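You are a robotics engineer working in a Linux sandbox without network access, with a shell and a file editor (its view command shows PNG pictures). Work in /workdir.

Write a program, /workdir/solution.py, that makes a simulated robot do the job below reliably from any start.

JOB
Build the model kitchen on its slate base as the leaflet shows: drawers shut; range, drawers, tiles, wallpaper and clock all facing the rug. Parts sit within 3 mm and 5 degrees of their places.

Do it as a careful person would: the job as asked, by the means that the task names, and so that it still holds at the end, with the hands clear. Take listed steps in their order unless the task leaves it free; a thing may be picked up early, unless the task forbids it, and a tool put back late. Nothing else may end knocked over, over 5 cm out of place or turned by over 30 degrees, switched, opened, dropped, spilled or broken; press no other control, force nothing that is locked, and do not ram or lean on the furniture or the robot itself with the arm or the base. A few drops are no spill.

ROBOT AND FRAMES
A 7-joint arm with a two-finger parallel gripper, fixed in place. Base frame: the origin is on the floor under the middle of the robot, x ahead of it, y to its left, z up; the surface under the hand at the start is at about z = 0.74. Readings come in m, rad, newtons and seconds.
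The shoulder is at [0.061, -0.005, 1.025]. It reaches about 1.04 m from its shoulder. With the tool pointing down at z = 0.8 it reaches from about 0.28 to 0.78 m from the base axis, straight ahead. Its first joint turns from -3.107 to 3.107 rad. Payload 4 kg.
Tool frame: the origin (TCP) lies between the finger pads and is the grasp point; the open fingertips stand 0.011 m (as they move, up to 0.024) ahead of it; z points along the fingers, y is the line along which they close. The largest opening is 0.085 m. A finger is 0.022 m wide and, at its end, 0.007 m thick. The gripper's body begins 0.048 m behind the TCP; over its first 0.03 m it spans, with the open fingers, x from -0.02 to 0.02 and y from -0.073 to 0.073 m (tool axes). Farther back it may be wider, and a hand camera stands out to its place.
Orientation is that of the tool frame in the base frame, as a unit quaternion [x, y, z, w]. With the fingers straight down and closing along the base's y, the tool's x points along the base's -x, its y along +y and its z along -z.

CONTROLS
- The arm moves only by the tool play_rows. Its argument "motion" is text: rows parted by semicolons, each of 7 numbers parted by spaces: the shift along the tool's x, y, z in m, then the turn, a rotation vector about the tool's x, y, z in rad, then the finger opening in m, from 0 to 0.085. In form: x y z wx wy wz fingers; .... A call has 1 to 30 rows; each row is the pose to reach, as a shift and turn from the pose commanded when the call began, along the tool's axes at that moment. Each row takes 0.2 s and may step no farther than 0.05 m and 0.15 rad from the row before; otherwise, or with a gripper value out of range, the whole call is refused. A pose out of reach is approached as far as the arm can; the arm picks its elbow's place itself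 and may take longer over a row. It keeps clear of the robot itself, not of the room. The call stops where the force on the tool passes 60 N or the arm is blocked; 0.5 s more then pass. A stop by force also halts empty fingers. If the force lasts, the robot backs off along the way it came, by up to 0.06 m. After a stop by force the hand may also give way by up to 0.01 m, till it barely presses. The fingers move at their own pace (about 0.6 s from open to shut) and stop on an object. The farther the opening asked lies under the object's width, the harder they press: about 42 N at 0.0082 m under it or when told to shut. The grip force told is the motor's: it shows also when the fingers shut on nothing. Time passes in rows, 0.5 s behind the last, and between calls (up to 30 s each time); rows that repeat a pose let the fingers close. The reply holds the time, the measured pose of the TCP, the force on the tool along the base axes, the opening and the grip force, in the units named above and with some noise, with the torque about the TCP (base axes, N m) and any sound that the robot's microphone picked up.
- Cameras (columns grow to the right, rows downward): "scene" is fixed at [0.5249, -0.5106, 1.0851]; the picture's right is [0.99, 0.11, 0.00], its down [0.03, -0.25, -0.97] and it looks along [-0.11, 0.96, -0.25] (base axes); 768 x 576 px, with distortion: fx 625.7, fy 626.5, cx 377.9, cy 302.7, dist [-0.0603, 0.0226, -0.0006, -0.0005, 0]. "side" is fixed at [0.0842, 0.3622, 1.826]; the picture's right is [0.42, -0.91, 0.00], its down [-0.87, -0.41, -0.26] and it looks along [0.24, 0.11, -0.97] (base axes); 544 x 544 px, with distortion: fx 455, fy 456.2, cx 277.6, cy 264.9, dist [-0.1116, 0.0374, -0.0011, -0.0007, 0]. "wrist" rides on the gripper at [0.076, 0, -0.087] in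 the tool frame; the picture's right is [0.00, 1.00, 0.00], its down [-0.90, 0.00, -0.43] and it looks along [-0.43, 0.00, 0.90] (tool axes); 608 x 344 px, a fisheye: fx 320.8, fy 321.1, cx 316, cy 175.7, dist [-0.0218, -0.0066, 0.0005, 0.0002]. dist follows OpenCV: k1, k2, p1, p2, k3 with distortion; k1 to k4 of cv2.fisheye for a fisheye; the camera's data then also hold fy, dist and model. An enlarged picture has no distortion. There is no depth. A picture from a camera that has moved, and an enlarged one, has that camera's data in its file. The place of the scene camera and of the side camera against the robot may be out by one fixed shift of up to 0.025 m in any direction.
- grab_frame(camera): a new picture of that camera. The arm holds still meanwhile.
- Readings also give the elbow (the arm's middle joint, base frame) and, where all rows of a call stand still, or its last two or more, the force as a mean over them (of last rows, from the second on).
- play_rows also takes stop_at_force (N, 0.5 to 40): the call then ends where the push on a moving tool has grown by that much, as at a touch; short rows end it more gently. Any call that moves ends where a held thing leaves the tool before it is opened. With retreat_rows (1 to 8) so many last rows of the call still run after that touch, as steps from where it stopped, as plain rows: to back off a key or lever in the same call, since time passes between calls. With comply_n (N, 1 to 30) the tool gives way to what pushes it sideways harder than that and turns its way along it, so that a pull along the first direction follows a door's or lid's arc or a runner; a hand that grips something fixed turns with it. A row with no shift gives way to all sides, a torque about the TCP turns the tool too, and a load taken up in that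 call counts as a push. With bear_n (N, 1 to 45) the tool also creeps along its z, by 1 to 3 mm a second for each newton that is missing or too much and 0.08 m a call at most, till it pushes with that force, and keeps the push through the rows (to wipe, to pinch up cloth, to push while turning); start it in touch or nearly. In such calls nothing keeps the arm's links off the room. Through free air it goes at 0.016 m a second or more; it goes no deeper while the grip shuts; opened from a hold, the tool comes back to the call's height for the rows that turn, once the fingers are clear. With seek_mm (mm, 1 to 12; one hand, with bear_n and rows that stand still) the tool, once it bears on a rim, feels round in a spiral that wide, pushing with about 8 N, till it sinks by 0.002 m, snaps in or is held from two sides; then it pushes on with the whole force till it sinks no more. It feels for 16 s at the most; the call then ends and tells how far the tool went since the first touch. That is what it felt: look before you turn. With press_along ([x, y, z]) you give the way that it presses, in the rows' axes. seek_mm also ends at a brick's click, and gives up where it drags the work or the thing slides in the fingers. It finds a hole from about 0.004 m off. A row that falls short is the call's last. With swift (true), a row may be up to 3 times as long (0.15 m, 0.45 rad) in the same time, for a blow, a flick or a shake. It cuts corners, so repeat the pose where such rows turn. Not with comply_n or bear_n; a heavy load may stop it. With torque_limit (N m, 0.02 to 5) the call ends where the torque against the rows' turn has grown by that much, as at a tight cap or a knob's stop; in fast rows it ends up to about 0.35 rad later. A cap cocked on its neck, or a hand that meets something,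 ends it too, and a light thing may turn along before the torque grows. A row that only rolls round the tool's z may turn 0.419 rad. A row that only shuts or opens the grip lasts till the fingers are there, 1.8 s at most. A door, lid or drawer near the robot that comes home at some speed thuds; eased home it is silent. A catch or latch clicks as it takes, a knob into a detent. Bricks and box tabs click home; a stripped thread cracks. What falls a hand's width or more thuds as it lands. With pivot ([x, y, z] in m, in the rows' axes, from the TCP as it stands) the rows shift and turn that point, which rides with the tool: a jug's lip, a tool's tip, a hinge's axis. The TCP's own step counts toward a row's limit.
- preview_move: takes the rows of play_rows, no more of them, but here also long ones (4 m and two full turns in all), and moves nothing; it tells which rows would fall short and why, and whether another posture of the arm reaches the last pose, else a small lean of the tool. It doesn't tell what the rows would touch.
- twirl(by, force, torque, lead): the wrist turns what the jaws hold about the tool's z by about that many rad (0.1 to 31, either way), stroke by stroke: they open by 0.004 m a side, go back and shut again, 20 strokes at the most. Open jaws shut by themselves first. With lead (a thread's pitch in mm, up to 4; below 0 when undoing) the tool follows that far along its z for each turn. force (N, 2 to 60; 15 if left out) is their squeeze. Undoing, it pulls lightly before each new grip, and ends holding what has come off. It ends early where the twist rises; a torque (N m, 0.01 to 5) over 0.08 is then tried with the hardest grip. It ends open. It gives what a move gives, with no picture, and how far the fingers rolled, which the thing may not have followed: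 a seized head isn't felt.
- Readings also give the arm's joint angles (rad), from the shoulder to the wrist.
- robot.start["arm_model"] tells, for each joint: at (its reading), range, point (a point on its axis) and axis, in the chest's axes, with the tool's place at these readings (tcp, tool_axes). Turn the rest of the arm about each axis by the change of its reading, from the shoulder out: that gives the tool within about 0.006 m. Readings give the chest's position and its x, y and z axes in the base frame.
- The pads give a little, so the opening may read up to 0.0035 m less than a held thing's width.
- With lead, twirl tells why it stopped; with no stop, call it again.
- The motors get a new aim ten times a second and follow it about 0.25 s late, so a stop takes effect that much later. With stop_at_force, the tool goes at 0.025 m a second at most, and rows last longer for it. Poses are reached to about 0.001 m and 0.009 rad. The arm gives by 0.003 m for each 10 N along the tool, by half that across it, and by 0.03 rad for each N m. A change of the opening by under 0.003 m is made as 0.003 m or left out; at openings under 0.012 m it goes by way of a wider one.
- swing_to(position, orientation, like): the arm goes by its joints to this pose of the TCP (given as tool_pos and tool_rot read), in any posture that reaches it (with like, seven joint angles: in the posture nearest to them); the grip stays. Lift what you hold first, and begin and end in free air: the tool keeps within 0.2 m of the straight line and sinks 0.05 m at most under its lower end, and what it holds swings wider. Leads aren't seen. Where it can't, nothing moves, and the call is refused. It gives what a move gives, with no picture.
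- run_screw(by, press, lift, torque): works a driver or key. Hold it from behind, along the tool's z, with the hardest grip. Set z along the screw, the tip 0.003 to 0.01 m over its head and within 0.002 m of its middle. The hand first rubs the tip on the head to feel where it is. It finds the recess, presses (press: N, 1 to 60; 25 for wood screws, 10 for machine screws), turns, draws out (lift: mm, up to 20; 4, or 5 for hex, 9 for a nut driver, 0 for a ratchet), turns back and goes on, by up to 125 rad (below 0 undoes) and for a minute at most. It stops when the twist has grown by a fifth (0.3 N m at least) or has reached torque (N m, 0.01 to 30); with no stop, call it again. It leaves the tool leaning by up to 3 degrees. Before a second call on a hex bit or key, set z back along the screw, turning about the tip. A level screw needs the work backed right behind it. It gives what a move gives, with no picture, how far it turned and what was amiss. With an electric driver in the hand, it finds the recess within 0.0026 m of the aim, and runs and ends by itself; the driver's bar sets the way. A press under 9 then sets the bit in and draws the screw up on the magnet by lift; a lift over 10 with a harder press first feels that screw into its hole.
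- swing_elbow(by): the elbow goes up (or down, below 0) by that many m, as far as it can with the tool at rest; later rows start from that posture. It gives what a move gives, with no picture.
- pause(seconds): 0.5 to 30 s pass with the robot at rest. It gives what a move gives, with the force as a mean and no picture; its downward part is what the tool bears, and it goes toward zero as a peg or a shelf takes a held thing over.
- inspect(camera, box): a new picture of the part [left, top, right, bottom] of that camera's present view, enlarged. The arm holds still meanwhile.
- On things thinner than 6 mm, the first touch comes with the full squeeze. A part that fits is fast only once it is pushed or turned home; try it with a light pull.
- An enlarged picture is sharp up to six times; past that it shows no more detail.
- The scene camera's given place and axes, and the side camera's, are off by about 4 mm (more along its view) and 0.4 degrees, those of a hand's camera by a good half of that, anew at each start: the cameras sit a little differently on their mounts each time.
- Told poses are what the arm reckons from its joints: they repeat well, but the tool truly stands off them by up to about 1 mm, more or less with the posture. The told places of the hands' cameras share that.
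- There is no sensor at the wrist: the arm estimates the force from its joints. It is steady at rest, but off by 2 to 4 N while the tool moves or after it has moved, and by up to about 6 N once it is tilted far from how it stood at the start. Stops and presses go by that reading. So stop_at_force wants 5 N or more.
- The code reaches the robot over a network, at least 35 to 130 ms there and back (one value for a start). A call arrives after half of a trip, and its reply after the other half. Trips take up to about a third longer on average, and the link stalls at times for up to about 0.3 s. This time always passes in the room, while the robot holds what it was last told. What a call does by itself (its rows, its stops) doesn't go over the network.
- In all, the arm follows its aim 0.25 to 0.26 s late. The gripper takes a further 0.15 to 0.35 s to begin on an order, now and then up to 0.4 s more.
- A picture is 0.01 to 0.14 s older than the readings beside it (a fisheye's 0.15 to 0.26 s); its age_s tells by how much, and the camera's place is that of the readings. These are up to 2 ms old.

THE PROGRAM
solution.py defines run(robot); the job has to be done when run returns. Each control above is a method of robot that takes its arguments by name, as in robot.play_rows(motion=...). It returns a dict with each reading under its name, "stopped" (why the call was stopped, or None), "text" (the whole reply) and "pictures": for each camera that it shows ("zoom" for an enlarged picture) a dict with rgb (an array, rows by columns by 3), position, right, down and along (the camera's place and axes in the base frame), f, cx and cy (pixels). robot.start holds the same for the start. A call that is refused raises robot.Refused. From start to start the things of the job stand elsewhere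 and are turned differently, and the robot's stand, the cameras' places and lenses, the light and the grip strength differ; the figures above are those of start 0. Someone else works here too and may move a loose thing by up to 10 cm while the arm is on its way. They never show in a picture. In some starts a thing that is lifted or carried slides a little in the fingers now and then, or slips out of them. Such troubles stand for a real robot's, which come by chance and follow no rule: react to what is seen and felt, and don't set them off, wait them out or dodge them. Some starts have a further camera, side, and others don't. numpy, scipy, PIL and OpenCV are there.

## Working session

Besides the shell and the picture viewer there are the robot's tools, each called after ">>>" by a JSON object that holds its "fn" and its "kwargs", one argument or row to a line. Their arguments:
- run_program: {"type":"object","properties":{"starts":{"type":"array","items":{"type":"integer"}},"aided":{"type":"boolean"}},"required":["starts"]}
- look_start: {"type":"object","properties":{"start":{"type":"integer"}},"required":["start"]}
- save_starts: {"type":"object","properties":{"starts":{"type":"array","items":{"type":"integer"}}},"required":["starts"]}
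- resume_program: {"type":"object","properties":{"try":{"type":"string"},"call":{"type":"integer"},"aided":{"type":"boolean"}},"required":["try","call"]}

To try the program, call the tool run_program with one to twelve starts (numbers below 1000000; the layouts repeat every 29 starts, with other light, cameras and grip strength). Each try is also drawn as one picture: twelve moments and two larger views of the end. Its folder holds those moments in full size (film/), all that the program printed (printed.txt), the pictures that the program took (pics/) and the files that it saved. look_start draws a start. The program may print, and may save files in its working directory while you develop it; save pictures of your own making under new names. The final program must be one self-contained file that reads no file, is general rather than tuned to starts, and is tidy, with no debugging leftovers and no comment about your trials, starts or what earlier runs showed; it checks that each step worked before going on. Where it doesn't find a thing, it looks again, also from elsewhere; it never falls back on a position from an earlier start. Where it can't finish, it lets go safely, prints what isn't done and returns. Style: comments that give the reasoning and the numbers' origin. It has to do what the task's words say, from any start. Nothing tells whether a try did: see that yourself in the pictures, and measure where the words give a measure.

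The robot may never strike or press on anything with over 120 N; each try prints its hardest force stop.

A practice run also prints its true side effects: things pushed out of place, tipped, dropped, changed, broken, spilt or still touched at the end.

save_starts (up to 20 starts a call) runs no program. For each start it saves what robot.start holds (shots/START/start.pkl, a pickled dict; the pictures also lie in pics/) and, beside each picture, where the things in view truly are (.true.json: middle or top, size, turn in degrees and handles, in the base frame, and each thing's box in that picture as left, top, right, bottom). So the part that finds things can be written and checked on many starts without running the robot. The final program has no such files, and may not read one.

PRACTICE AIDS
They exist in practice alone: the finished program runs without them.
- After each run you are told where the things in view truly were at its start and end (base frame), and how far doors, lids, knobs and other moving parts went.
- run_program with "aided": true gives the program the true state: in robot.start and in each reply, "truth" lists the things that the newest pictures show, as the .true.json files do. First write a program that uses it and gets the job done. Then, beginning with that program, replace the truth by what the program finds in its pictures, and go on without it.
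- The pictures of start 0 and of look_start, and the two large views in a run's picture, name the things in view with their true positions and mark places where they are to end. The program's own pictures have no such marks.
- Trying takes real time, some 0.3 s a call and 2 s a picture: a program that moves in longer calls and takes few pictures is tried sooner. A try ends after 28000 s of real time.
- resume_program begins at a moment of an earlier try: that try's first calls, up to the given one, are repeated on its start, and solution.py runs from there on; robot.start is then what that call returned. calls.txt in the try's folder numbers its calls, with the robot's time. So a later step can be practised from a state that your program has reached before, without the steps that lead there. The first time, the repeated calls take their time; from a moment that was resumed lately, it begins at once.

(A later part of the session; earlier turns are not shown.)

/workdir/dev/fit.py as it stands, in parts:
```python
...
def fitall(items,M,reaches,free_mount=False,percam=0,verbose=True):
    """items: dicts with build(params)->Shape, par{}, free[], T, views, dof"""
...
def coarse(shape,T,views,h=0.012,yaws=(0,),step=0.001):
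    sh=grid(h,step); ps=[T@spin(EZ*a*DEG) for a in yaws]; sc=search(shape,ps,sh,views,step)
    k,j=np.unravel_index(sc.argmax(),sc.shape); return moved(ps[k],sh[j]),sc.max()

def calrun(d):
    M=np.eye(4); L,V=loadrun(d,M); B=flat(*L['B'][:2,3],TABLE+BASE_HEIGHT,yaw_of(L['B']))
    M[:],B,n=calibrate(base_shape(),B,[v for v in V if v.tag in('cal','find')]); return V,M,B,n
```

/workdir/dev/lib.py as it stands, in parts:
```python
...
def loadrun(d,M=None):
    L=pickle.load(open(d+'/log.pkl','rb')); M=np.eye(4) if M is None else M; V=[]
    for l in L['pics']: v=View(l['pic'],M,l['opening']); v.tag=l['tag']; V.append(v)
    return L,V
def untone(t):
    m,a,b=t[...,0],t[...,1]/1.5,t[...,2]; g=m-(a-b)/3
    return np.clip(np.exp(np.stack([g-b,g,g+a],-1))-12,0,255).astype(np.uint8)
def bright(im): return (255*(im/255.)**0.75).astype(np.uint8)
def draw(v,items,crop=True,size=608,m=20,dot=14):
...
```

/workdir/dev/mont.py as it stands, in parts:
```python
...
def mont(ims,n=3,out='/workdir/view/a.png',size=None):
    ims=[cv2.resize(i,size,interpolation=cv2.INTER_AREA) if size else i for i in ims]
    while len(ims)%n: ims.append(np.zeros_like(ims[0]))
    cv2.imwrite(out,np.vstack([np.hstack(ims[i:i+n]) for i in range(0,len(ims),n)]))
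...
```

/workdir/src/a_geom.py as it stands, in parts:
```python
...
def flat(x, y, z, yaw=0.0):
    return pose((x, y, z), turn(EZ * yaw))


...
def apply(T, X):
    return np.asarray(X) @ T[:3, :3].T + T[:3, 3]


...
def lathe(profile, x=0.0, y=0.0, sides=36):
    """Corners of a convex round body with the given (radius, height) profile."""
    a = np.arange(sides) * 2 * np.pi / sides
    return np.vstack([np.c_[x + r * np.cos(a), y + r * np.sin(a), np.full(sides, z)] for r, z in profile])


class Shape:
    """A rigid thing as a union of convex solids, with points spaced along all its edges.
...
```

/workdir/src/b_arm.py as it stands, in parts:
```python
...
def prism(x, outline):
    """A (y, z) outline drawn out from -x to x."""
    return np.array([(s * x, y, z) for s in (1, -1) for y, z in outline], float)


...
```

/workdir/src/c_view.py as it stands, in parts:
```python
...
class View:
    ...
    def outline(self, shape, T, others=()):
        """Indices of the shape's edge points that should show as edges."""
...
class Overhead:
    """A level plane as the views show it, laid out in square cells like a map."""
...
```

```bash
cd /workdir; cat dev/m3.py dev/m4.py dev/m5.py dev/mont.py; cat runs/015_start7/log.txt | head -50; ls runs/015_start7 runs/015_start7/film
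```

```text
exec(open('/workdir/dev/m1.py').read().split("if __name__")[0])
MS=pickle.load(open('dev/MS.pkl','rb')); M[:]=MS['007_start0'][0]
def carcass(w,d,h,t,b,o,s,px,py,ph,pr,pt):
    sol=[box(-w/2,-w/2+t,-d/2,d/2,0,h),box(w/2-t,w/2,-d/2,d/2,0,h),box(-w/2+t,w/2-t,d/2-3,d/2,0,h),box(-w/2+t,w/2-t,-d/2,d/2-3,0,b),box(-w/2+t,w/2-t,-d/2,d/2-3,b+3*o+2*s,h)]
    sol+=[box(-w/2+t,w/2-t,-d/2,d/2-3,b+k*o+(k-1)*s,b+k*(o+s)) for k in (1,2)]
    sol+=[lathe([(pr,h),(pr,h+ph-2.5),(pt,h+ph)],sx*px,py,12) for sx in (1,-1)]
    return Shape(sol)
def drawer(fw,ft,fh,w,y0,y1,h,t,bt,fl):
    return Shape([box(-fw/2,fw/2,y0,y0+ft,0,fh),box(-w/2,-w/2+t,y0+ft,y1,0,h),box(w/2-t,w/2,y0+ft,y1,0,h),box(-w/2+t,w/2-t,y1-bt,y1,0,h),box(-w/2+t,w/2-t,y0+ft,y1-bt,0,fl)])
def worktop(w,d,h): return Shape([box(-w/2,w/2,-d/2,d/2,0,h)])
def rng(w,y0,y1,h,p1,p2,p3,py,ph,pr,pt): return Shape([box(-w/2,w/2,y0,y1,0,h)]+[lathe([(pr,h),(pr,h+ph-2.5),(pt,h+ph)],x,py,12) for x in (p1,p2,p3)])
def lid(r,h1,h,r2): return Shape([lathe([(r2,0),(r2,4)]),lathe([(r,4),(r,h1),(r*.8,h1+(h-h1)*.45),(r*.45,h1+(h-h1)*.85),(1,h)])])
def scone(r,h): return Shape([lathe([(r,0),(r,h)])])
def clock(r,t,zc,fw,fd,fh,fr):
    c=lathe([(r,-t/2),(r,t/2)])[:,[0,2,1]]+[0,0,zc]
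    a=np.arange(25)*np.pi/12; q=np.c_[fr*np.cos(a),0*a-t/2-.1,zc-fr*np.sin(a)]
    return Shape([c,box(-fw/2,fw/2,-fd/2,fd/2,0,fh)],[(q[i],q[i+1],-EY) for i in range(24)])
def plant(r0,r1,h): return Shape([lathe([(r0,0),(r1,h)])])
def vase(r0,r1,h1,r2,h2,rn,h3,h): return Shape([lathe([(r0,0),(r1,h1),(r2,h2),(rn,h3)]),lathe([(rn,h3),(rn,h)])])
def mantel(l,d,h,p1,p2,p3,py,ph,pr,pt,bw,bd): return Shape([box(-l/2,l/2,-d/2,d/2,0,h),box(p3-bw/2,p3+bw/2,py-bd/2,py+bd/2,h,h+ph)]+[lathe([(pr,h),(pr,h+ph-2),(pt,h+ph)],x,py,12) for x in (p1,p2)])
def item(build,par,free,x,y,yaw,views,dof=[0,1,2,5],z=.7405):
    it=dict(build=build,par=par,free=[],T=flat(x,y,z,yaw*DEG),views=[V[i] for i in views],dof=[d for d in dof if d!=2])
    it['T'],_=coarse(build(**par),it['T'],it['views'],0.01,(-6,-3,0,3,6))
    fitall([it],M,[2,1.5,1],verbose=False); it['free']=free.split(); it['dof']=dof
    fitall([it],M,[2,1.5,1.5,1,1,.7,.7,.5],percam=2); return it
I=[]
cp=dict(w=58,d=47,h=67,t=3.5,b=8,o=17,s=2.5,px=16,py=-2,ph=6,pr=3,pt=2.2)
if __name__=='__main__':
    I.append(item(carcass,dict(cp),'w d h t b o s px py ph pr pt',.111,.703,-15,[8,14,16]))
    I.append(item(carcass,dict(cp),'w d px py pt',.241,.397,-46,[6,7],[0,1,5]))
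    I.append(item(drawer,dict(fw=55,ft=4,fh=18,w=49,y0=-23.5,y1=23.5,h=16,t=3,bt=3,fl=2),'fw ft fh w y1 h t bt fl',.42,.243,126,[9,10,11,12]))
    I.append(item(worktop,dict(w=58,d=51,h=8),'w d h',.138,.57,-47,[13,14,15,16]))
    I.append(item(rng,dict(w=133,y0=-22,y1=25.5,h=71,p1=-42,p2=6,p3=45,py=0,ph=6,pr=3,pt=2.2),'w y0 h p1 p2 p3 py ph pr pt',.253,.615,-35,[15,16,26,27,28]))
    I.append(item(scone,dict(r=17,h=10),'r h',.518,.253,0,[18,21,10,5],[0,1,2]))
    mont([draw(it['views'][k],[(it['shape'],it['T'])]) for it,k in zip(I,(0,0,1,1,1,1))])
exec(open('/workdir/dev/m3.py').read().split("\nif __name__")[0])
def hit(i,u,z):
    d=V[i].rays(np.array(u,float)); return (V[i].eye+d*((z-V[i].eye[2])/d[:,2])[:,None])
def tri(*obs):
    A=np.zeros((3,3));b=np.zeros(3)
    for i,u in obs:
        d=unit(V[i].rays(np.array(u,float))[0]); P=np.eye(3)-np.outer(d,d); A+=P;b+=P@V[i].eye
    return np.linalg.solve(A,b)
if __name__=='__main__':
    print(hit(19,[312,250],.765),hit(22,[296,218],.755),hit(25,[393,280],.748),hit(26,[[220,287],[388,321],[303,312]],.752))
    I.append(item(lid,dict(r=15.5,h1=7.5,h=11,r2=15),'r h1 h r2',.074,.616,0,[17,14,8],[0,1]))
    x,y,_=hit(19,[312,250],.765)[0]
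    I.append(item(clock,dict(r=14,t=11,zc=21,fw=22,fd=13,fh=8,fr=12.5),'r t zc fw fd fh fr',x,y,-123,[19,20,21,10],[0,1,5]))
    x,y,_=hit(22,[296,218],.755)[0]
    I.append(item(plant,dict(r0=7.5,r1=9,h=15),'r0 r1 h',x,y,0,[22,23],[0,1]))
    x,y,_=hit(25,[393,280],.748)[0]
    I.append(item(vase,dict(r0=6.5,r1=8.3,h1=7,r2=7,h2=13,rn=3.3,h3=18,h=21),'r0 r1 h1 r2 h2 h3 rn h',x,y,0,[24,25],[0,1]))
    x,y,_=hit(26,[303,312],.752)[0]
    I.append(item(mantel,dict(l=208,d=19,h=12,p1=-65,p2=-22,p3=58,py=0,ph=5,pr=2.5,pt=2,bw=10,bd=5),'l d h p1 p2 p3 py ph bw bd',x,y,-53,[3,4,5,26,27,28],[0,1,5]))
    mont([draw(I[j]['views'][k],[(I[j]['shape'],I[j]['T'])]) for j,k in ((0,1),(1,1),(2,1),(3,1),(4,1),(4,2))])
exec(open('/workdir/dev/fit.py').read())
V,M,B,n=calrun('runs/014_start1')
def hit(v,u,z):
    d=v.rays(np.array(u,float)); return (v.eye+d*((z-v.eye[2])/d[:,2])[:,None])
def tri(*obs):
    A=np.zeros((3,3));b=np.zeros(3)
    for v,u in obs:
        d=unit(v.rays(np.array(u,float))[0]); P=np.eye(3)-np.outer(d,d); A+=P;b+=P@v.eye
    return np.linalg.solve(A,b)
def shear(c,k): c=c.copy(); c[:,1]+=k*(c[:,2]-5)/200; return c
def rack(l,h,y0,y1,y2,y3,tw,tt,th,tz,tl,ww,wt,wh,wy,wl,tx,wx,wz):
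    return Shape([box(-l/2,l/2,y0,y1,0,h),box(-l/2,l/2,y2,y3,0,h),shear(box(tx-tw/2,tx+tw/2,-tt/2,tt/2,tz,th),tl),shear(box(wx-ww/2,wx+ww/2,wy-wt/2,wy+wt/2,wz,wh),wl)],step=3)
it=dict(build=rack,par=dict(l=180,h=20,y0=-18,y1=-4,y2=4,y3=38,tw=190,tt=6,th=136,tz=5,tl=0,ww=250,wt=7,wh=201,wy=42,wl=7,tx=0,wx=0,wz=5),free=[],T=flat(.378,.501,.74,-45*DEG),views=[V[i] for i in (22,24,25,26,27,17,18)],dof=[0,1,5])
fitall([it],M,[3,2,1.5],verbose=False); it['free']='l h y0 y1 y3 tw tt th tz tl ww wt wh wy wl tx wx wz'.split()
fitall([it],M,[3,3,2,2,1.5,1.5,1,1,.7,.7],percam=2)
mont([draw(V[i],[(it['shape'],it['T'])],False,size=500) for i in (24,25,27)])
a=tri((V[22],(1168-608,670-608)),(V[23],(1414-1216,665-608))); b=tri((V[22],(1058-608,998-608)),(V[23],(1497-1216,995-608)))
print('leaflet TL,BL',a*1e3,b*1e3,np.linalg.norm(a-b)*1e3, hit(V[22],[[1058-608,998-608],[1058-608,841-608],[1110-608,833-608],[640-608,794-608]],.742)*1e3)
print(apply(inv(B),hit(V[22],[[1058-608,841-608],[1110-608,833-608],[640-608,794-608]],.742))*1e3,apply(inv(B),[a,b])*1e3)
import sys,pickle,cv2,numpy as np
def mont(ims,n=3,out='/workdir/view/a.png',size=None):
    ims=[cv2.resize(i,size,interpolation=cv2.INTER_AREA) if size else i for i in ims]
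    while len(ims)%n: ims.append(np.zeros_like(ims[0]))
    cv2.imwrite(out,np.vstack([np.hstack(ims[i:i+n]) for i in range(0,len(ims),n)]))
if __name__=='__main__':
    L=pickle.load(open(sys.argv[1],'rb')); ims=[]
    for i in map(int,sys.argv[3:]):
        im=L[i]['pic']['rgb'][...,::-1].copy(); cv2.putText(im,f"{i} {L[i]['tag']}",(5,20),0,.7,(0,0,255),2); ims.append(im)
    mont(ims,3,'/workdir/view/'+sys.argv[2]+'.png')
[ 1.81  0.47  1.01 -0.   -0.    1.33] [1.646, 0.428, -0.255, 1.433, 0.11, 1.292, 1.234]
swung [1.216, 0.185, 0.007, 1.518, -0.003, 1.14, 0.01] (np.float64(0.00037225086156392277), np.float64(0.0045621391957383715)) 6.2
find [-1.11 -0.94 -0.54] [0.895, 0.274, 0.173, 1.6, -0.061, 1.021, 0.059] 1.036
find [-1.   -1.08 -0.72] [1.183, 0.281, -0.038, 1.588, 0.017, 1.025, -0.012] 1.036
find [-0.85 -1.02 -0.51] [1.501, 0.291, -0.213, 1.581, 0.082, 1.028, -0.065] 1.036
[np.float64(0.52), np.float64(0.33), np.float64(0.22)] 0.297666072845459
0.8741186424796328 [291.15 402.56 768.58] [ -0.88   0.44 -44.76]
0.28283675090623234 [290.2  403.03 769.32] [ -0.5    1.98 135.29]
cal [-1.01 -0.76 -0.67] [1.051, 0.147, 0.01, 1.913, -0.007, 0.817, 0.014] 0.994
cal [-0.74 -0.77 -0.65] [0.962, 0.429, -0.185, 1.442, 0.079, 1.279, 1.196] 1.007
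cal [-0.66 -0.3  -0.36] [0.749, 0.403, -0.469, 1.52, 0.188, 1.257, 2.403] 1.008
cal [-1.24 -0.42 -0.47] [1.25, 0.426, 0.368, 1.457, -0.15, 1.288, -1.119] 1.008
elbow [1.48, 0.405, 0.67, 1.546, -0.258, 1.279, -2.323] [1.323, 0.375, 0.431, 1.541, -0.162, 1.26, -2.417] 1.3 [0. 0.]
cal [-0.93 -0.29 -0.67] [1.323, 0.375, 0.431, 1.541, -0.162, 1.26, -2.417] 1.008
cal [-1.32 -0.82 -0.59] [0.506, 0.614, -0.211, 1.159, -0.248, 1.525, 0.393] 1.025
cal [-1.19 -0.95 -0.25] [1.449, 0.602, -0.052, 1.166, 0.387, 1.555, -0.487] 1.025
survey [-0.97 -0.8  -0.71] [1.473, 0.503, -0.377, 1.445, 0.29, 0.787, -0.211] 1.012
survey [-0.87 -1.05 -0.76] [1.286, 0.431, -0.358, 1.471, 0.194, 1.021, -0.147] 1.015
survey [-1.06 -1.09 -0.81] [0.997, 0.192, -0.288, 1.792, 0.077, 0.916, -0.068] 1.014
survey [-1.12 -1.13 -0.52] [0.74, 0.133, -0.124, 1.84, 0.014, 0.967, -0.005] 1.016
survey [-1.52 -0.72 -0.47] [0.497, 0.126, 0.059, 1.862, -0.017, 0.904, 0.017] 1.014
survey [-1.23 -0.61 -0.59] [0.351, 0.293, 0.255, 1.655, -0.103, 0.953, 0.096] 1.014
survey [-1.17 -0.83 -0.85] [0.447, 0.429, 0.159, 1.546, -0.126, 0.677, 0.101] 1.011
survey [-1.14 -0.87 -0.95] [0.62, 0.476, 0.096, 1.391, -0.063, 0.923, 0.045] 1.015
survey [-1.1  -0.73 -0.55] [0.831, 0.442, 0.0, 1.449, 0.0, 0.902, 0.005] 1.016
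survey [-1.33 -1.08 -0.6 ] [1.065, 0.518, -0.056, 1.321, 0.038, 0.956, -0.024] 1.015
survey [-0.75 -1.   -0.7 ] [1.237, 0.394, -0.124, 1.634, 0.11, 0.518, -0.086] 1.02
none -0.45 0.2
none -0.42 0.28
none -0.22 0.28
tall [-1.05 -0.68 -0.93] [0.901, 0.171, -0.054, 1.869, 0.019, 0.302, -0.012] 1.081
tall [-1.17 -0.7  -0.75] [0.675, 0.164, 0.033, 1.876, -0.042, 0.302, 0.038] 1.081
runs/015_start7:
calls.txt
film
film.png
log.pkl
log.txt
pics
printed.txt
solution.py

runs/015_start7/film:
00_0s.png
01_6s.png
02_12s.png
03_26s.png
04_33s.png
05_40s.png
06_46s.png
07_52s.png
08_59s.png
09_71s.png
10_77s.png
11_80s.png
```

View /workdir/start0/pics/000_scene.png

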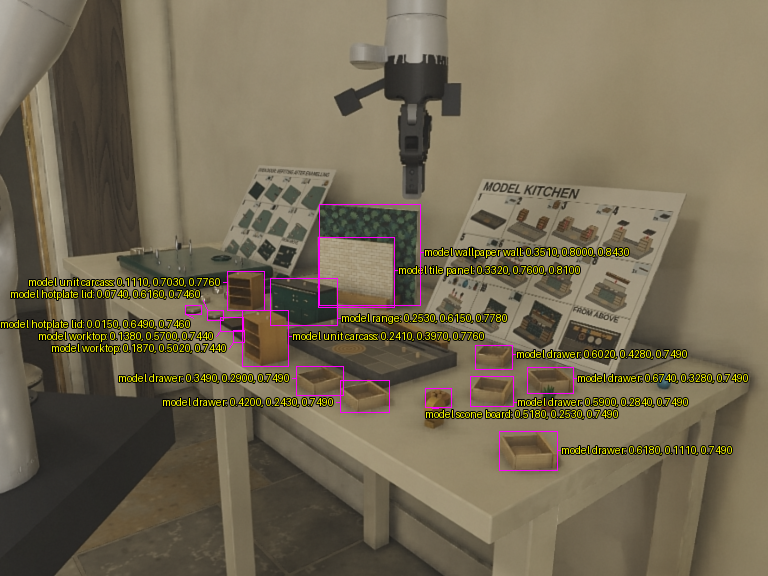

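```bash
cd /workdir; cat > dev/s1.py <<'E'
exec(open('/workdir/dev/fit.py').read())
d=sys.argv[1]
L,V=loadrun(d)
ims=[]
for i,v in enumerate(V):
    if v.tag in sys.argv[2].split(','):
        im=bright(v.rgb[...,::-1]).copy(); cv2.putText(im,f"{i} {v.tag}",(5,20),0,.7,(0,0,255),2); ims.append(im)
mont(ims,4,size=(450,450))
E
python3 dev/s1.py runs/015_start7 survey,tall; for d in runs/015_*; do echo $d; sed -n 6,8p $d/log.txt; done
```

```text
runs/015_start10
[np.float64(0.58), np.float64(0.31), np.float64(0.25)] 0.29593515396118164
0.7976798672469523 [492.73  29.58 758.76] [ -0.33   1.16 -90.03]
0.2238689621735751 [491.83  29.94 757.16] [ 2.35  1.56 89.96]
runs/015_start11
[np.float64(0.6), np.float64(0.31), np.float64(0.19)] 0.29395198822021484
0.9147058704926242 [433.56 404.64 759.05] [  0.48  -0.2  -45.06]
0.2203751188625567 [433.72 404.67 757.44] [  0.32  -1.53 135.06]
runs/015_start12
[np.float64(0.59), np.float64(0.29), np.float64(0.18)] 0.2875068187713623
0.8874991132416076 [400.12 369.36 761.53] [ -0.1   -0.05 -45.22]
0.2262488254530283 [399.7  369.48 763.72] [ -0.91   1.5  134.86]
runs/015_start13
[np.float64(0.56), np.float64(0.31), np.float64(0.18)] 0.28397178649902344
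0.8583532669813332 [362.12 405.65 760.02] [  0.07   0.09 -44.84]
0.26711516967566107 [361.29 405.93 764.76] [ -2.36   1.55 135.14]
runs/015_start16
[np.float64(0.45), np.float64(0.28), np.float64(0.2)] 0.3663148880004883
0.8694594350457746 [359.72 471.6  761.85] [ -0.39  -0.13 -44.84]
0.2835892602994317 [358.86 471.52 763.67] [ -1.43  -0.28 135.07]
runs/015_start23
[np.float64(0.52), np.float64(0.29), np.float64(0.22)] 0.35988783836364746
0.8939677965598212 [466.36 224.67 752.48] [ -0.25   0.3  -44.85]
0.29528501348646025 [465.2  225.79 755.97] [ -0.73  -0.02 135.11]
runs/015_start5
[np.float64(0.56), np.float64(0.3), np.float64(0.18)] 0.27634644508361816
0.8073471620345816 [397.76 368.84 762.75] [ -0.29   0.15 -45.08]
0.2271206709788186 [397.83 368.77 764.13] [  0.1    0.3  134.93]
runs/015_start7
[np.float64(0.52), np.float64(0.33), np.float64(0.22)] 0.297666072845459
0.8741186424796328 [291.15 402.56 768.58] [ -0.88   0.44 -44.76]
0.28283675090623234 [290.2  403.03 769.32] [ -0.5    1.98 135.29]
```

View /workdir/view/a.png

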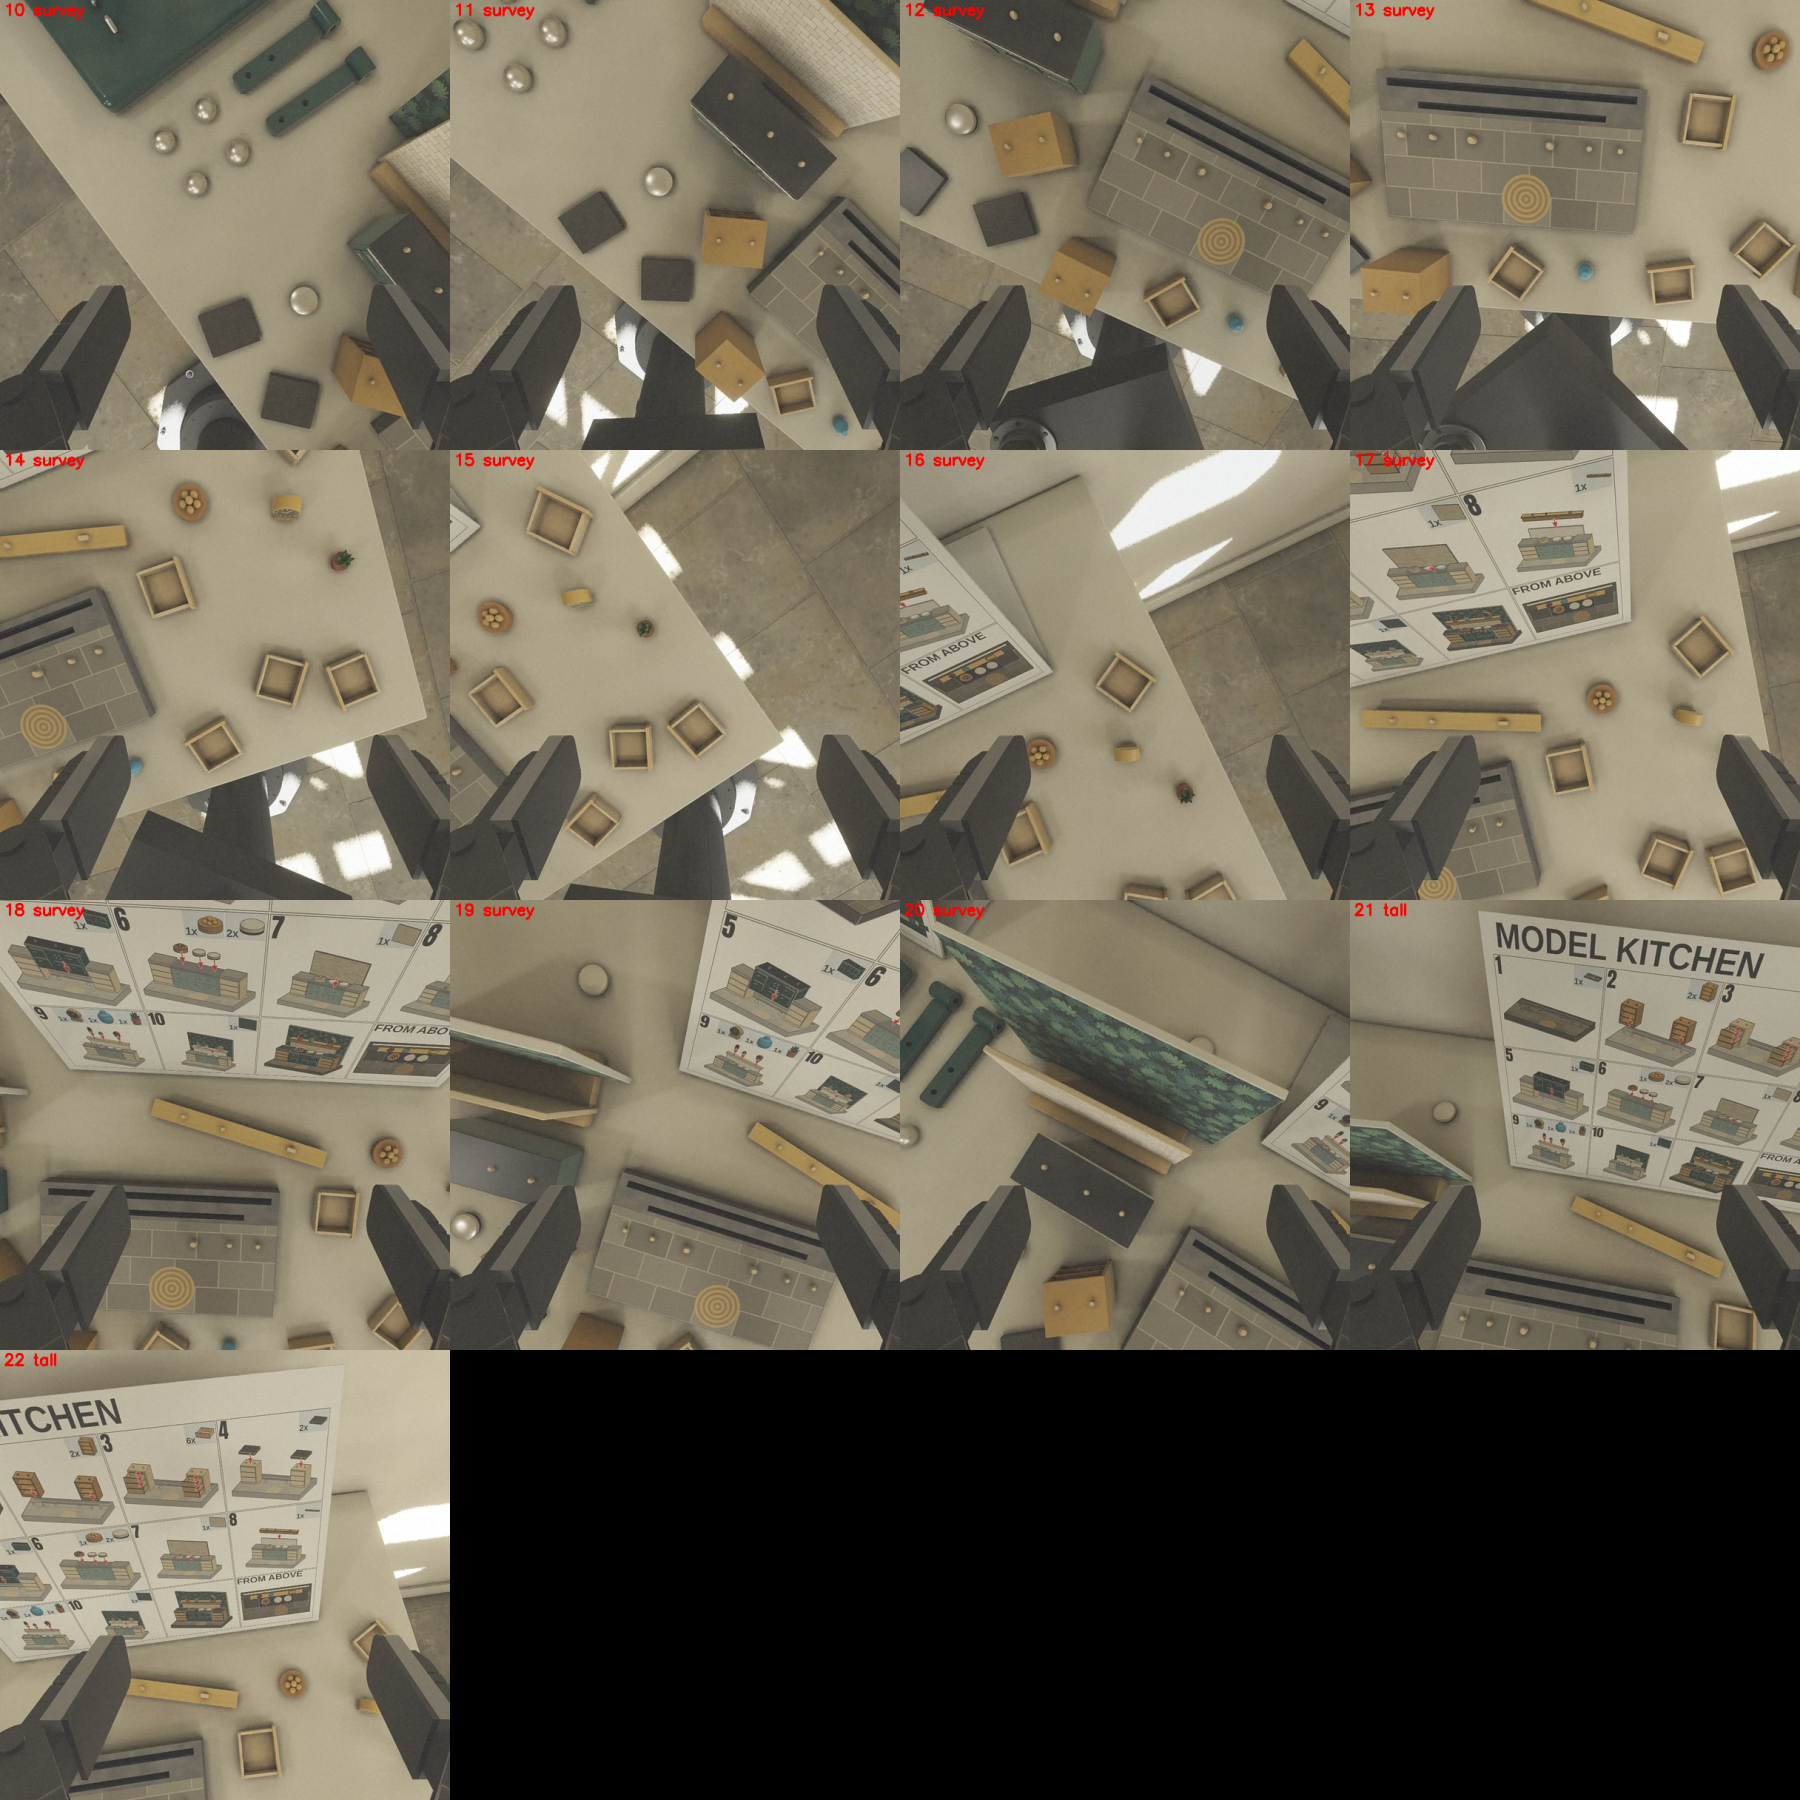

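```bash
cd /workdir; cat > dev/s2.py <<'E'
exec(open('/workdir/dev/fit.py').read())
ims=[]
for d in sorted(glob.glob('runs/015_*')):
    V,M,B,n=calrun(d)
    O=Overhead([v for v in V if v.tag!='cal'],TABLE,B@flat(-.8,-.3,0),(600,340),.0025)
    im=bright(untone(O.tones))[::-1].copy()
    for x in range(-8,8): cv2.line(im,((x+8)*40,330),((x+8)*40,340),(0,0,255))
    for y in range(-3,6): cv2.line(im,(0,340-(y+3)*40),(600,340-(y+3)*40),(0,0,255),1) if y in(0,4) else None
    s=(apply(inv(B),SHOULDER)[:2]+[.8,.3])/.0025
    cv2.putText(im,f"{d[-7:]} n{n} sh{(apply(inv(B),SHOULDER)[:2]*1e3).round()}",(5,20),0,.6,(0,0,255),2); ims.append(im)
mont(ims,3)
E
time python3 dev/s2.py
```

```text
real	0m12.424s
user	0m11.564s
sys	0m0.732s
```

View /workdir/view/a.png

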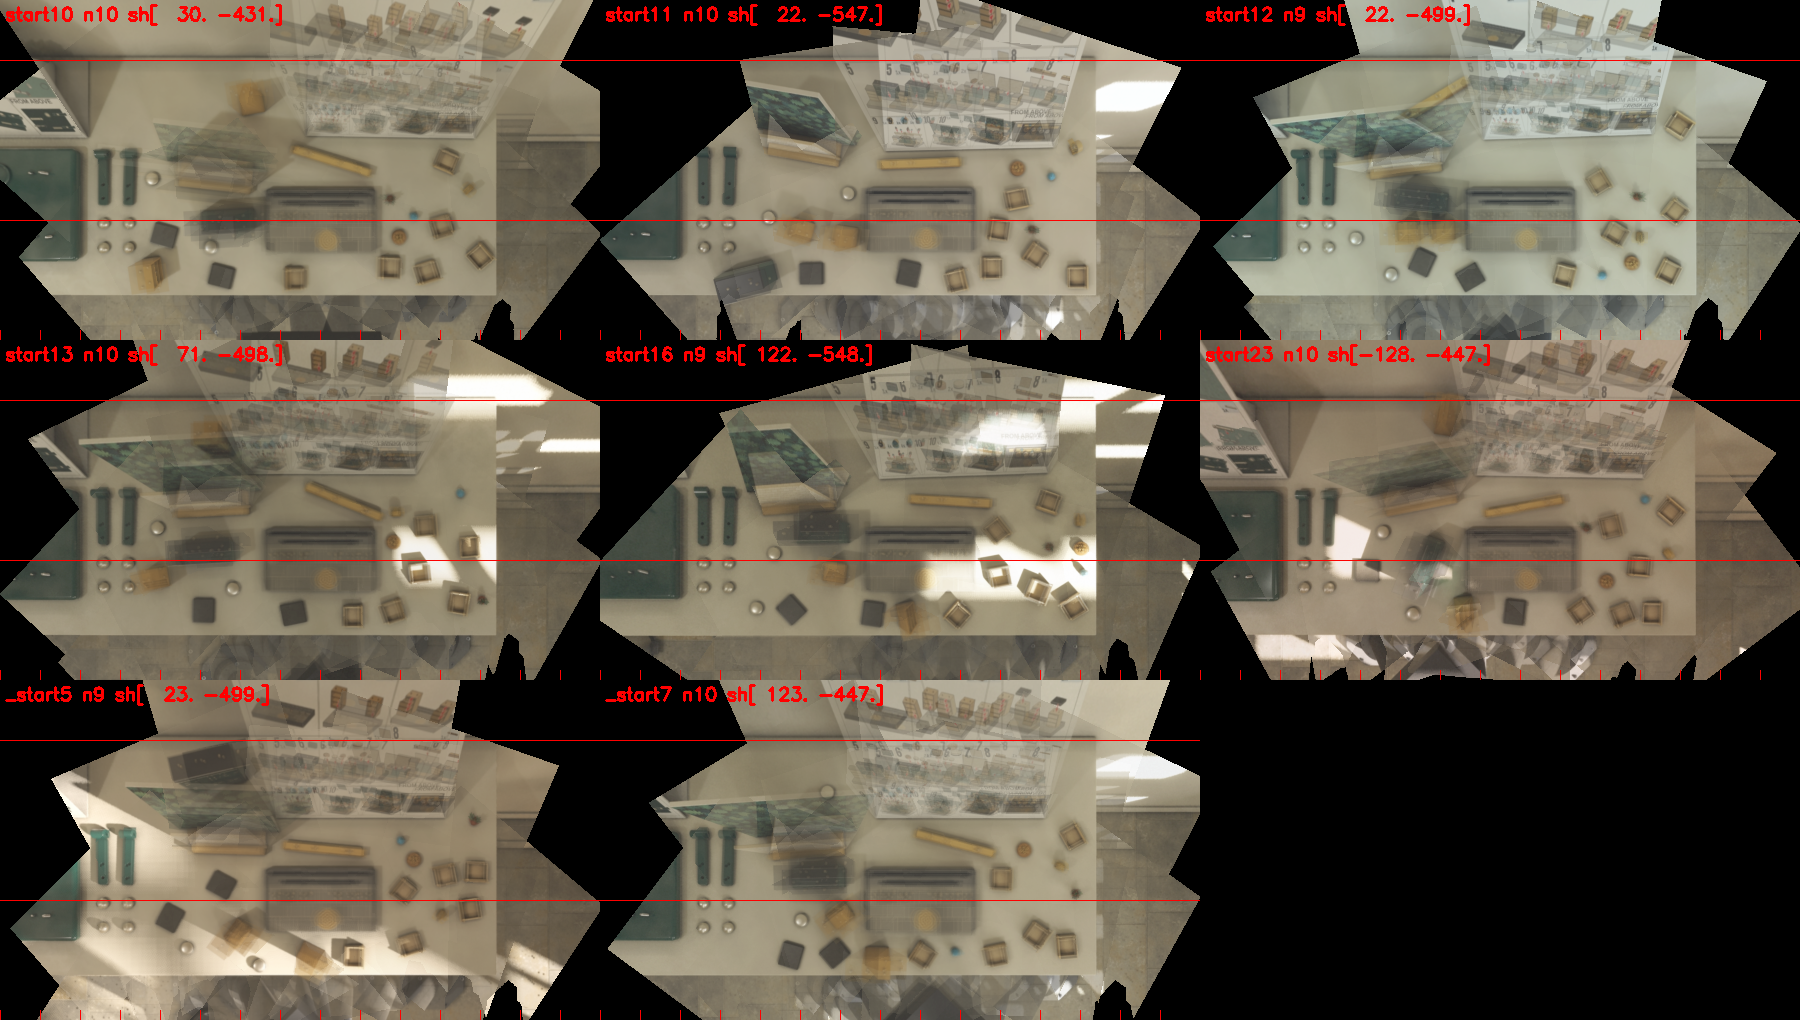

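```bash
cd /workdir
cat > dev/m6.py <<'E'
exec(open('/workdir/dev/fit.py').read())
V,M,B,n=calrun('runs/015_start7')
def sight(T,shape,k=4):
    return sorted(V,key=lambda v:-len(v.outline(shape,T))/np.linalg.norm(v.eye-T[:3,3]))[:k]
def leaflet(w,z0,y1,z1,t,pw,p0,p1,ph):
    return Shape([prism(w/2,[(0,z0),(y1,z1),(y1+t*.86,z1-t*.5),(t*.86,z0-t*.5)]),box(-pw/2,pw/2,p0,p1,0,ph)],step=6)
def hinge(l,w,t,bw,br,by):
    return Shape([box(-w/2,w/2,-l,0,0,t),lathe([(br,-bw/2),(br,bw/2)],sides=16)[:,[2,0,1]]+[0,by,br]])
def nut(r,h1,h): return Shape([lathe([(r,0),(r,h1),(r*.87,h1+(h-h1)*.5),(r*.5,h1+(h-h1)*.87),(1,h)])])
I=[]
for build,par,x,y,free,dof,h in ((leaflet,dict(w=400,z0=6,y1=151,z1=264,t=3,pw=390,p0=10,p1=195,ph=4),.1,.207,'w y1 z1 z0 pw p0 p1',[0,1,5],.03),(hinge,dict(l=125,w=24,t=5,bw=36,br=9,by=8),-.478,.162,'l w t bw br by',[0,1,5],.015),(nut,dict(r=12,h1=10,h=20),-.478,-.008,'r h1 h',[0,1],.015)):
    T=B@flat(x,y,-BASE_HEIGHT); s=build(**par); vs=sight(T,s,7 if build==leaflet else 3)
    T,sc=coarse(s,T,vs,h,(-4,-2,0,2,4),.003); print(sc)
    it=dict(build=build,par=par,free=free.split(),T=T,views=vs,dof=dof); fitall([it],M,[8,6,5,4,3,2,2,1.5,1.5] if build==leaflet else [3,2,2,1.5,1.5,1],percam=2); I.append(it); print(apply(inv(B),it['T'][:3,3])*1e3)
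mont([draw(I[j]['views'][k],[(I[j]['shape'],I[j]['T'])],size=450) for j,k in ((0,0),(0,1),(0,2),(0,3),(0,5),(1,0),(1,1),(2,0))],4)
E
python3 dev/m6.py
```

```text
0.6908021243834602
rms 0.1456597605344792 inl 0.8805253846386805 mount [-1.29 -0.16  8.2 ] [ 0.01 -0.02  0.25]
leaflet [503.23 475.58 739.87] -45.06 {'w': 401.86, 'z0': 4.39, 'y1': 152.04, 'z1': 263.32, 'pw': 386.04, 'p0': 10.0, 'p1': 191.74}
[ 99.49 202.33 -21.5 ]
0.6130189585695978Traceback (most recent call last):
  File "/workdir/dev/m6.py", line 14, in <module>
    it=dict(build=build,par=par,free=free.split(),T=T,views=vs,dof=dof); fitall([it],M,[8,6,5,4,3,2,2,1.5,1.5] if build==leaflet else [3,2,2,1.5,1.5,1],percam=2); I.append(it); print(apply(inv(B),it['T'][:3,3])*1e3)
                                                                         ~~~~~~^^^^^^^^^^^^^^^^^^^^^^^^^^^^^^^^^^^^^^^^^^^^^^^^^^^^^^^^^^^^^^^^^^^^^^^^^^^^^^^^^^
  File "<string>", line 13, in fitall
  File "/workdir/dev/m6.py", line 8, in hinge
    return Shape([box(-w/2,w/2,-l,0,0,t),lathe([(br,-bw/2),(br,bw/2)],sides=16)[:,[2,0,1]]+[0,by,br]])
  File "/workdir/src/a_geom.py", line 98, in __init__
    hull = ConvexHull(corners * MM)
  File "scipy/spatial/_qhull.pyx", line 2492, in scipy.spatial._qhull.ConvexHull.__init__
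  File "scipy/spatial/_qhull.pyx", line 356, in scipy.spatial._qhull._Qhull.__init__
scipy.spatial._qhull.QhullError: QH6154 Qhull precision error: Initial simplex is flat (facet 1 is coplanar with the interior point)

While executing:  | qhull i Qt
Options selected for Qhull 2020.2.r 2020/08/31:
  run-id 1941631436  incidence  Qtriangulate  _pre-merge  _zero-centrum
  _max-width 0.13  Error-roundoff 1.2e-16  _one-merge 8.5e-16
  _near-inside 4.2e-15  Visible-distance 2.4e-16  U-max-coplanar 2.4e-16
  Width-outside 4.8e-16  _wide-facet 1.5e-15  _maxoutside 9.7e-16

precision problems (corrected unless 'Q0' or an error)
      2 degenerate hyperplanes recomputed with gaussian elimination
      2 nearly singular or axis-parallel hyperplanes
      2 zero divisors during back substitute
      3 zero divisors during gaussian elimination

The input to qhull appears to be less than 3 dimensional, or a
computation has overflowed.

Qhull could not construct a clearly convex simplex from points:
- p1(v4): -0.012 -0.13     0
- p2(v3): -0.012     0     0
- p4(v2): 0.012 -0.13     0
- p0(v1): -0.012 -0.13     0

The center point is coplanar with a facet, or a vertex is coplanar
with a neighboring facet.  The maximum round off error for
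computing distances is 1.2e-16.  The center point, facets and distances
to the center point are as follows:

center point -0.005869 -0.09477        0

facet p2 p4 p0 distance=    0
facet p1 p4 p0 distance= -0.032
facet p1 p2 p0 distance= -0.0059
facet p1 p2 p4 distance=    0

These points either have a maximum or minimum x-coordinate, or
they maximize the determinant for k coordinates.  Trial points
are first selected from points that maximize a coordinate.

The min and max coordinates for each dimension are:
  0:  -0.01174   0.01174  difference= 0.02348
  1:   -0.1264         0  difference= 0.1264
  2:         0         0  difference=    0

If the input should be full dimensional, you have several options that
may determine an initial simplex:
  - use 'QJ'  to joggle the input and make it full dimensional
  - use 'QbB' to scale the points to the unit cube
  - use 'QR0' to randomly rotate the input for different maximum points
  - use 'Qs'  to search all points for the initial simplex
  - use 'En'  to specify a maximum roundoff error less than 1.2e-16.
  - trace execution with 'T3' to see the determinant for each point.

If the input is lower dimensional:
  - use 'QJ' to joggle the input and make it full dimensional
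  - use 'Qbk:0Bk:0' to delete coordinate k from the input.  You should
    pick the coordinate with the least range.  The hull will have the
    correct topology.
  - determine the flat containing the points, rotate the points
    into a coordinate plane, and delete the other coordinates.
  - add one or more points to make the input full dimensional.
```

View /workdir/view/a.png

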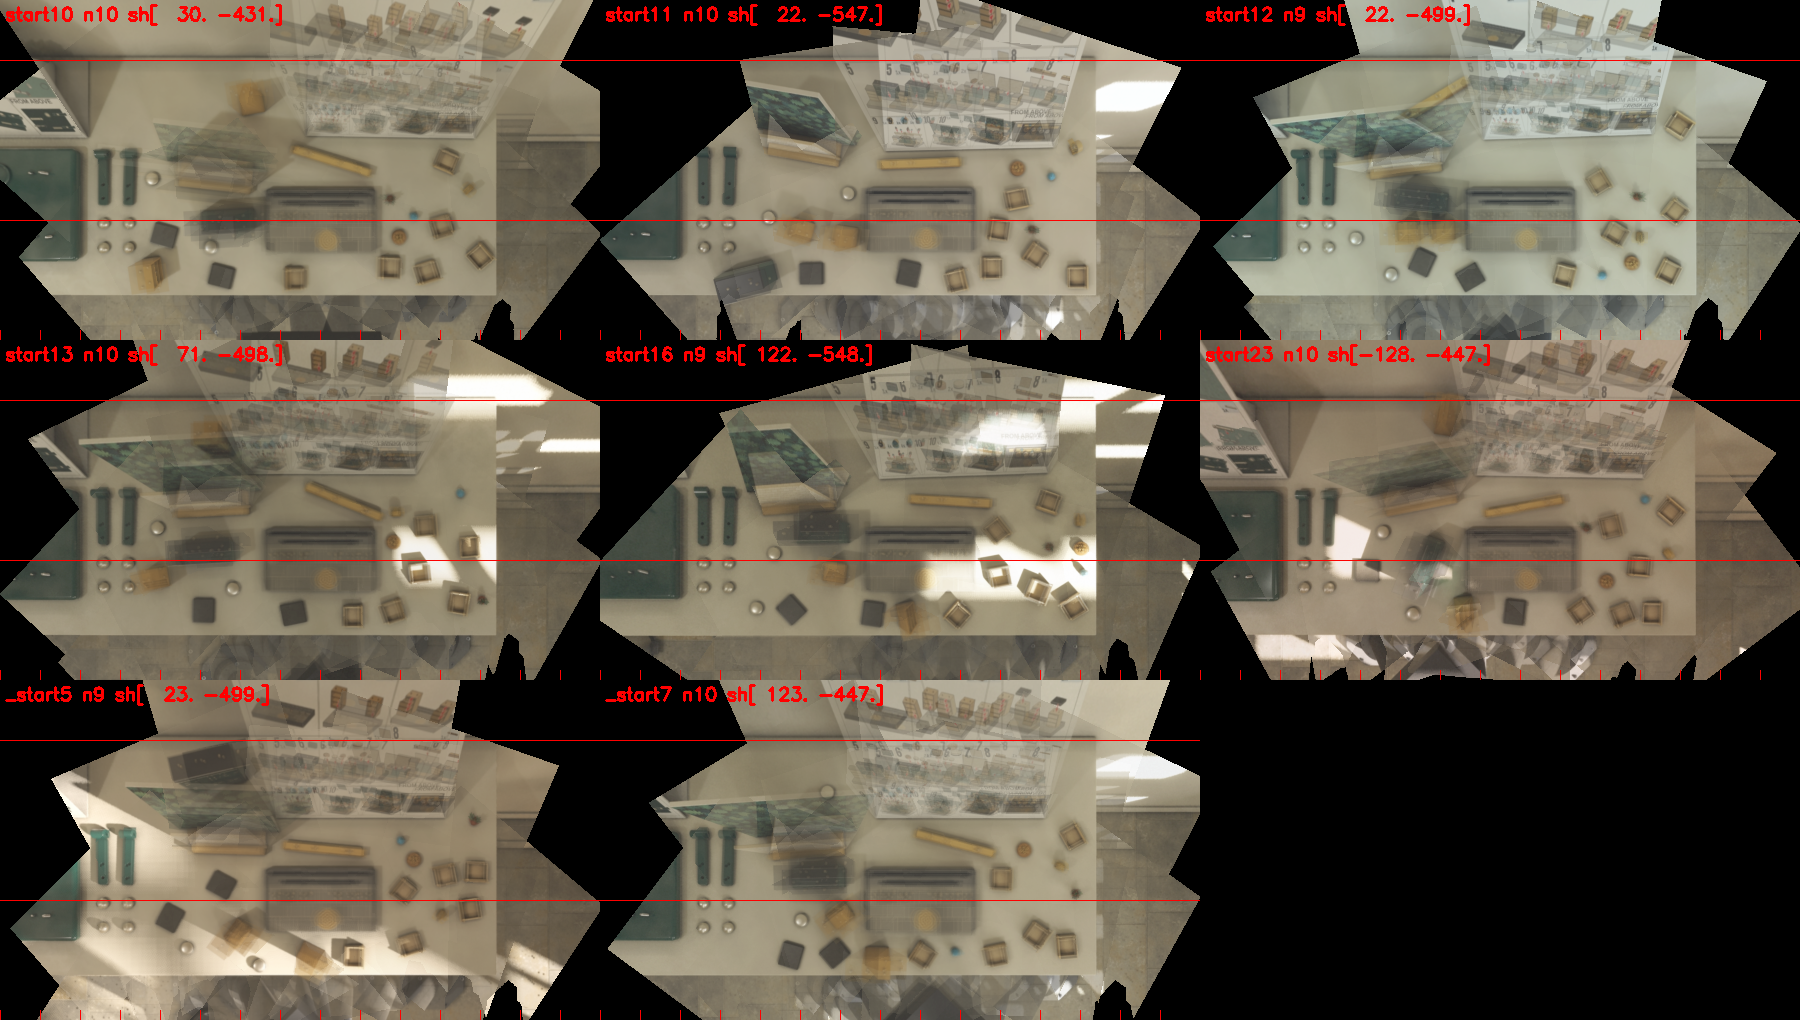

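```bash
cd /workdir; sed -i "s/'l w t bw br by'/'l w bw br by'/" dev/m6.py; python3 dev/m6.py 2>&1 | tail -12
```

```text
0.6908021243834602
rms 0.1456597605344792 inl 0.8805253846386805 mount [-1.29 -0.16  8.2 ] [ 0.01 -0.02  0.25]
leaflet [503.23 475.58 739.87] -45.06 {'w': 401.86, 'z0': 4.39, 'y1': 152.04, 'z1': 263.32, 'pw': 386.04, 'p0': 10.0, 'p1': 191.74}
[ 99.49 202.33 -21.5 ]
0.6130189585695978
rms 0.15662674410707106 inl 0.46730868673143117 mount [-1.29 -0.16  8.2 ] [ 0.01 -0.02  0.25]
hinge [ 65.   850.38 739.87] -47.11 {'l': 123.03, 'w': 22.36, 'bw': 36.0, 'br': 9.03, 'by': 6.43}
[-475.37  157.06  -21.5 ]
0.6490906408641485
rms 0.2257144144599299 inl 0.3845521004213739 mount [-1.29 -0.16  8.2 ] [ 0.01 -0.02  0.25]
nut [-52.59 730.96 739.87] -49.04 {'r': 10.5, 'h1': 13.21, 'h': 19.94}
[-473.96  -10.53  -21.5 ]
```

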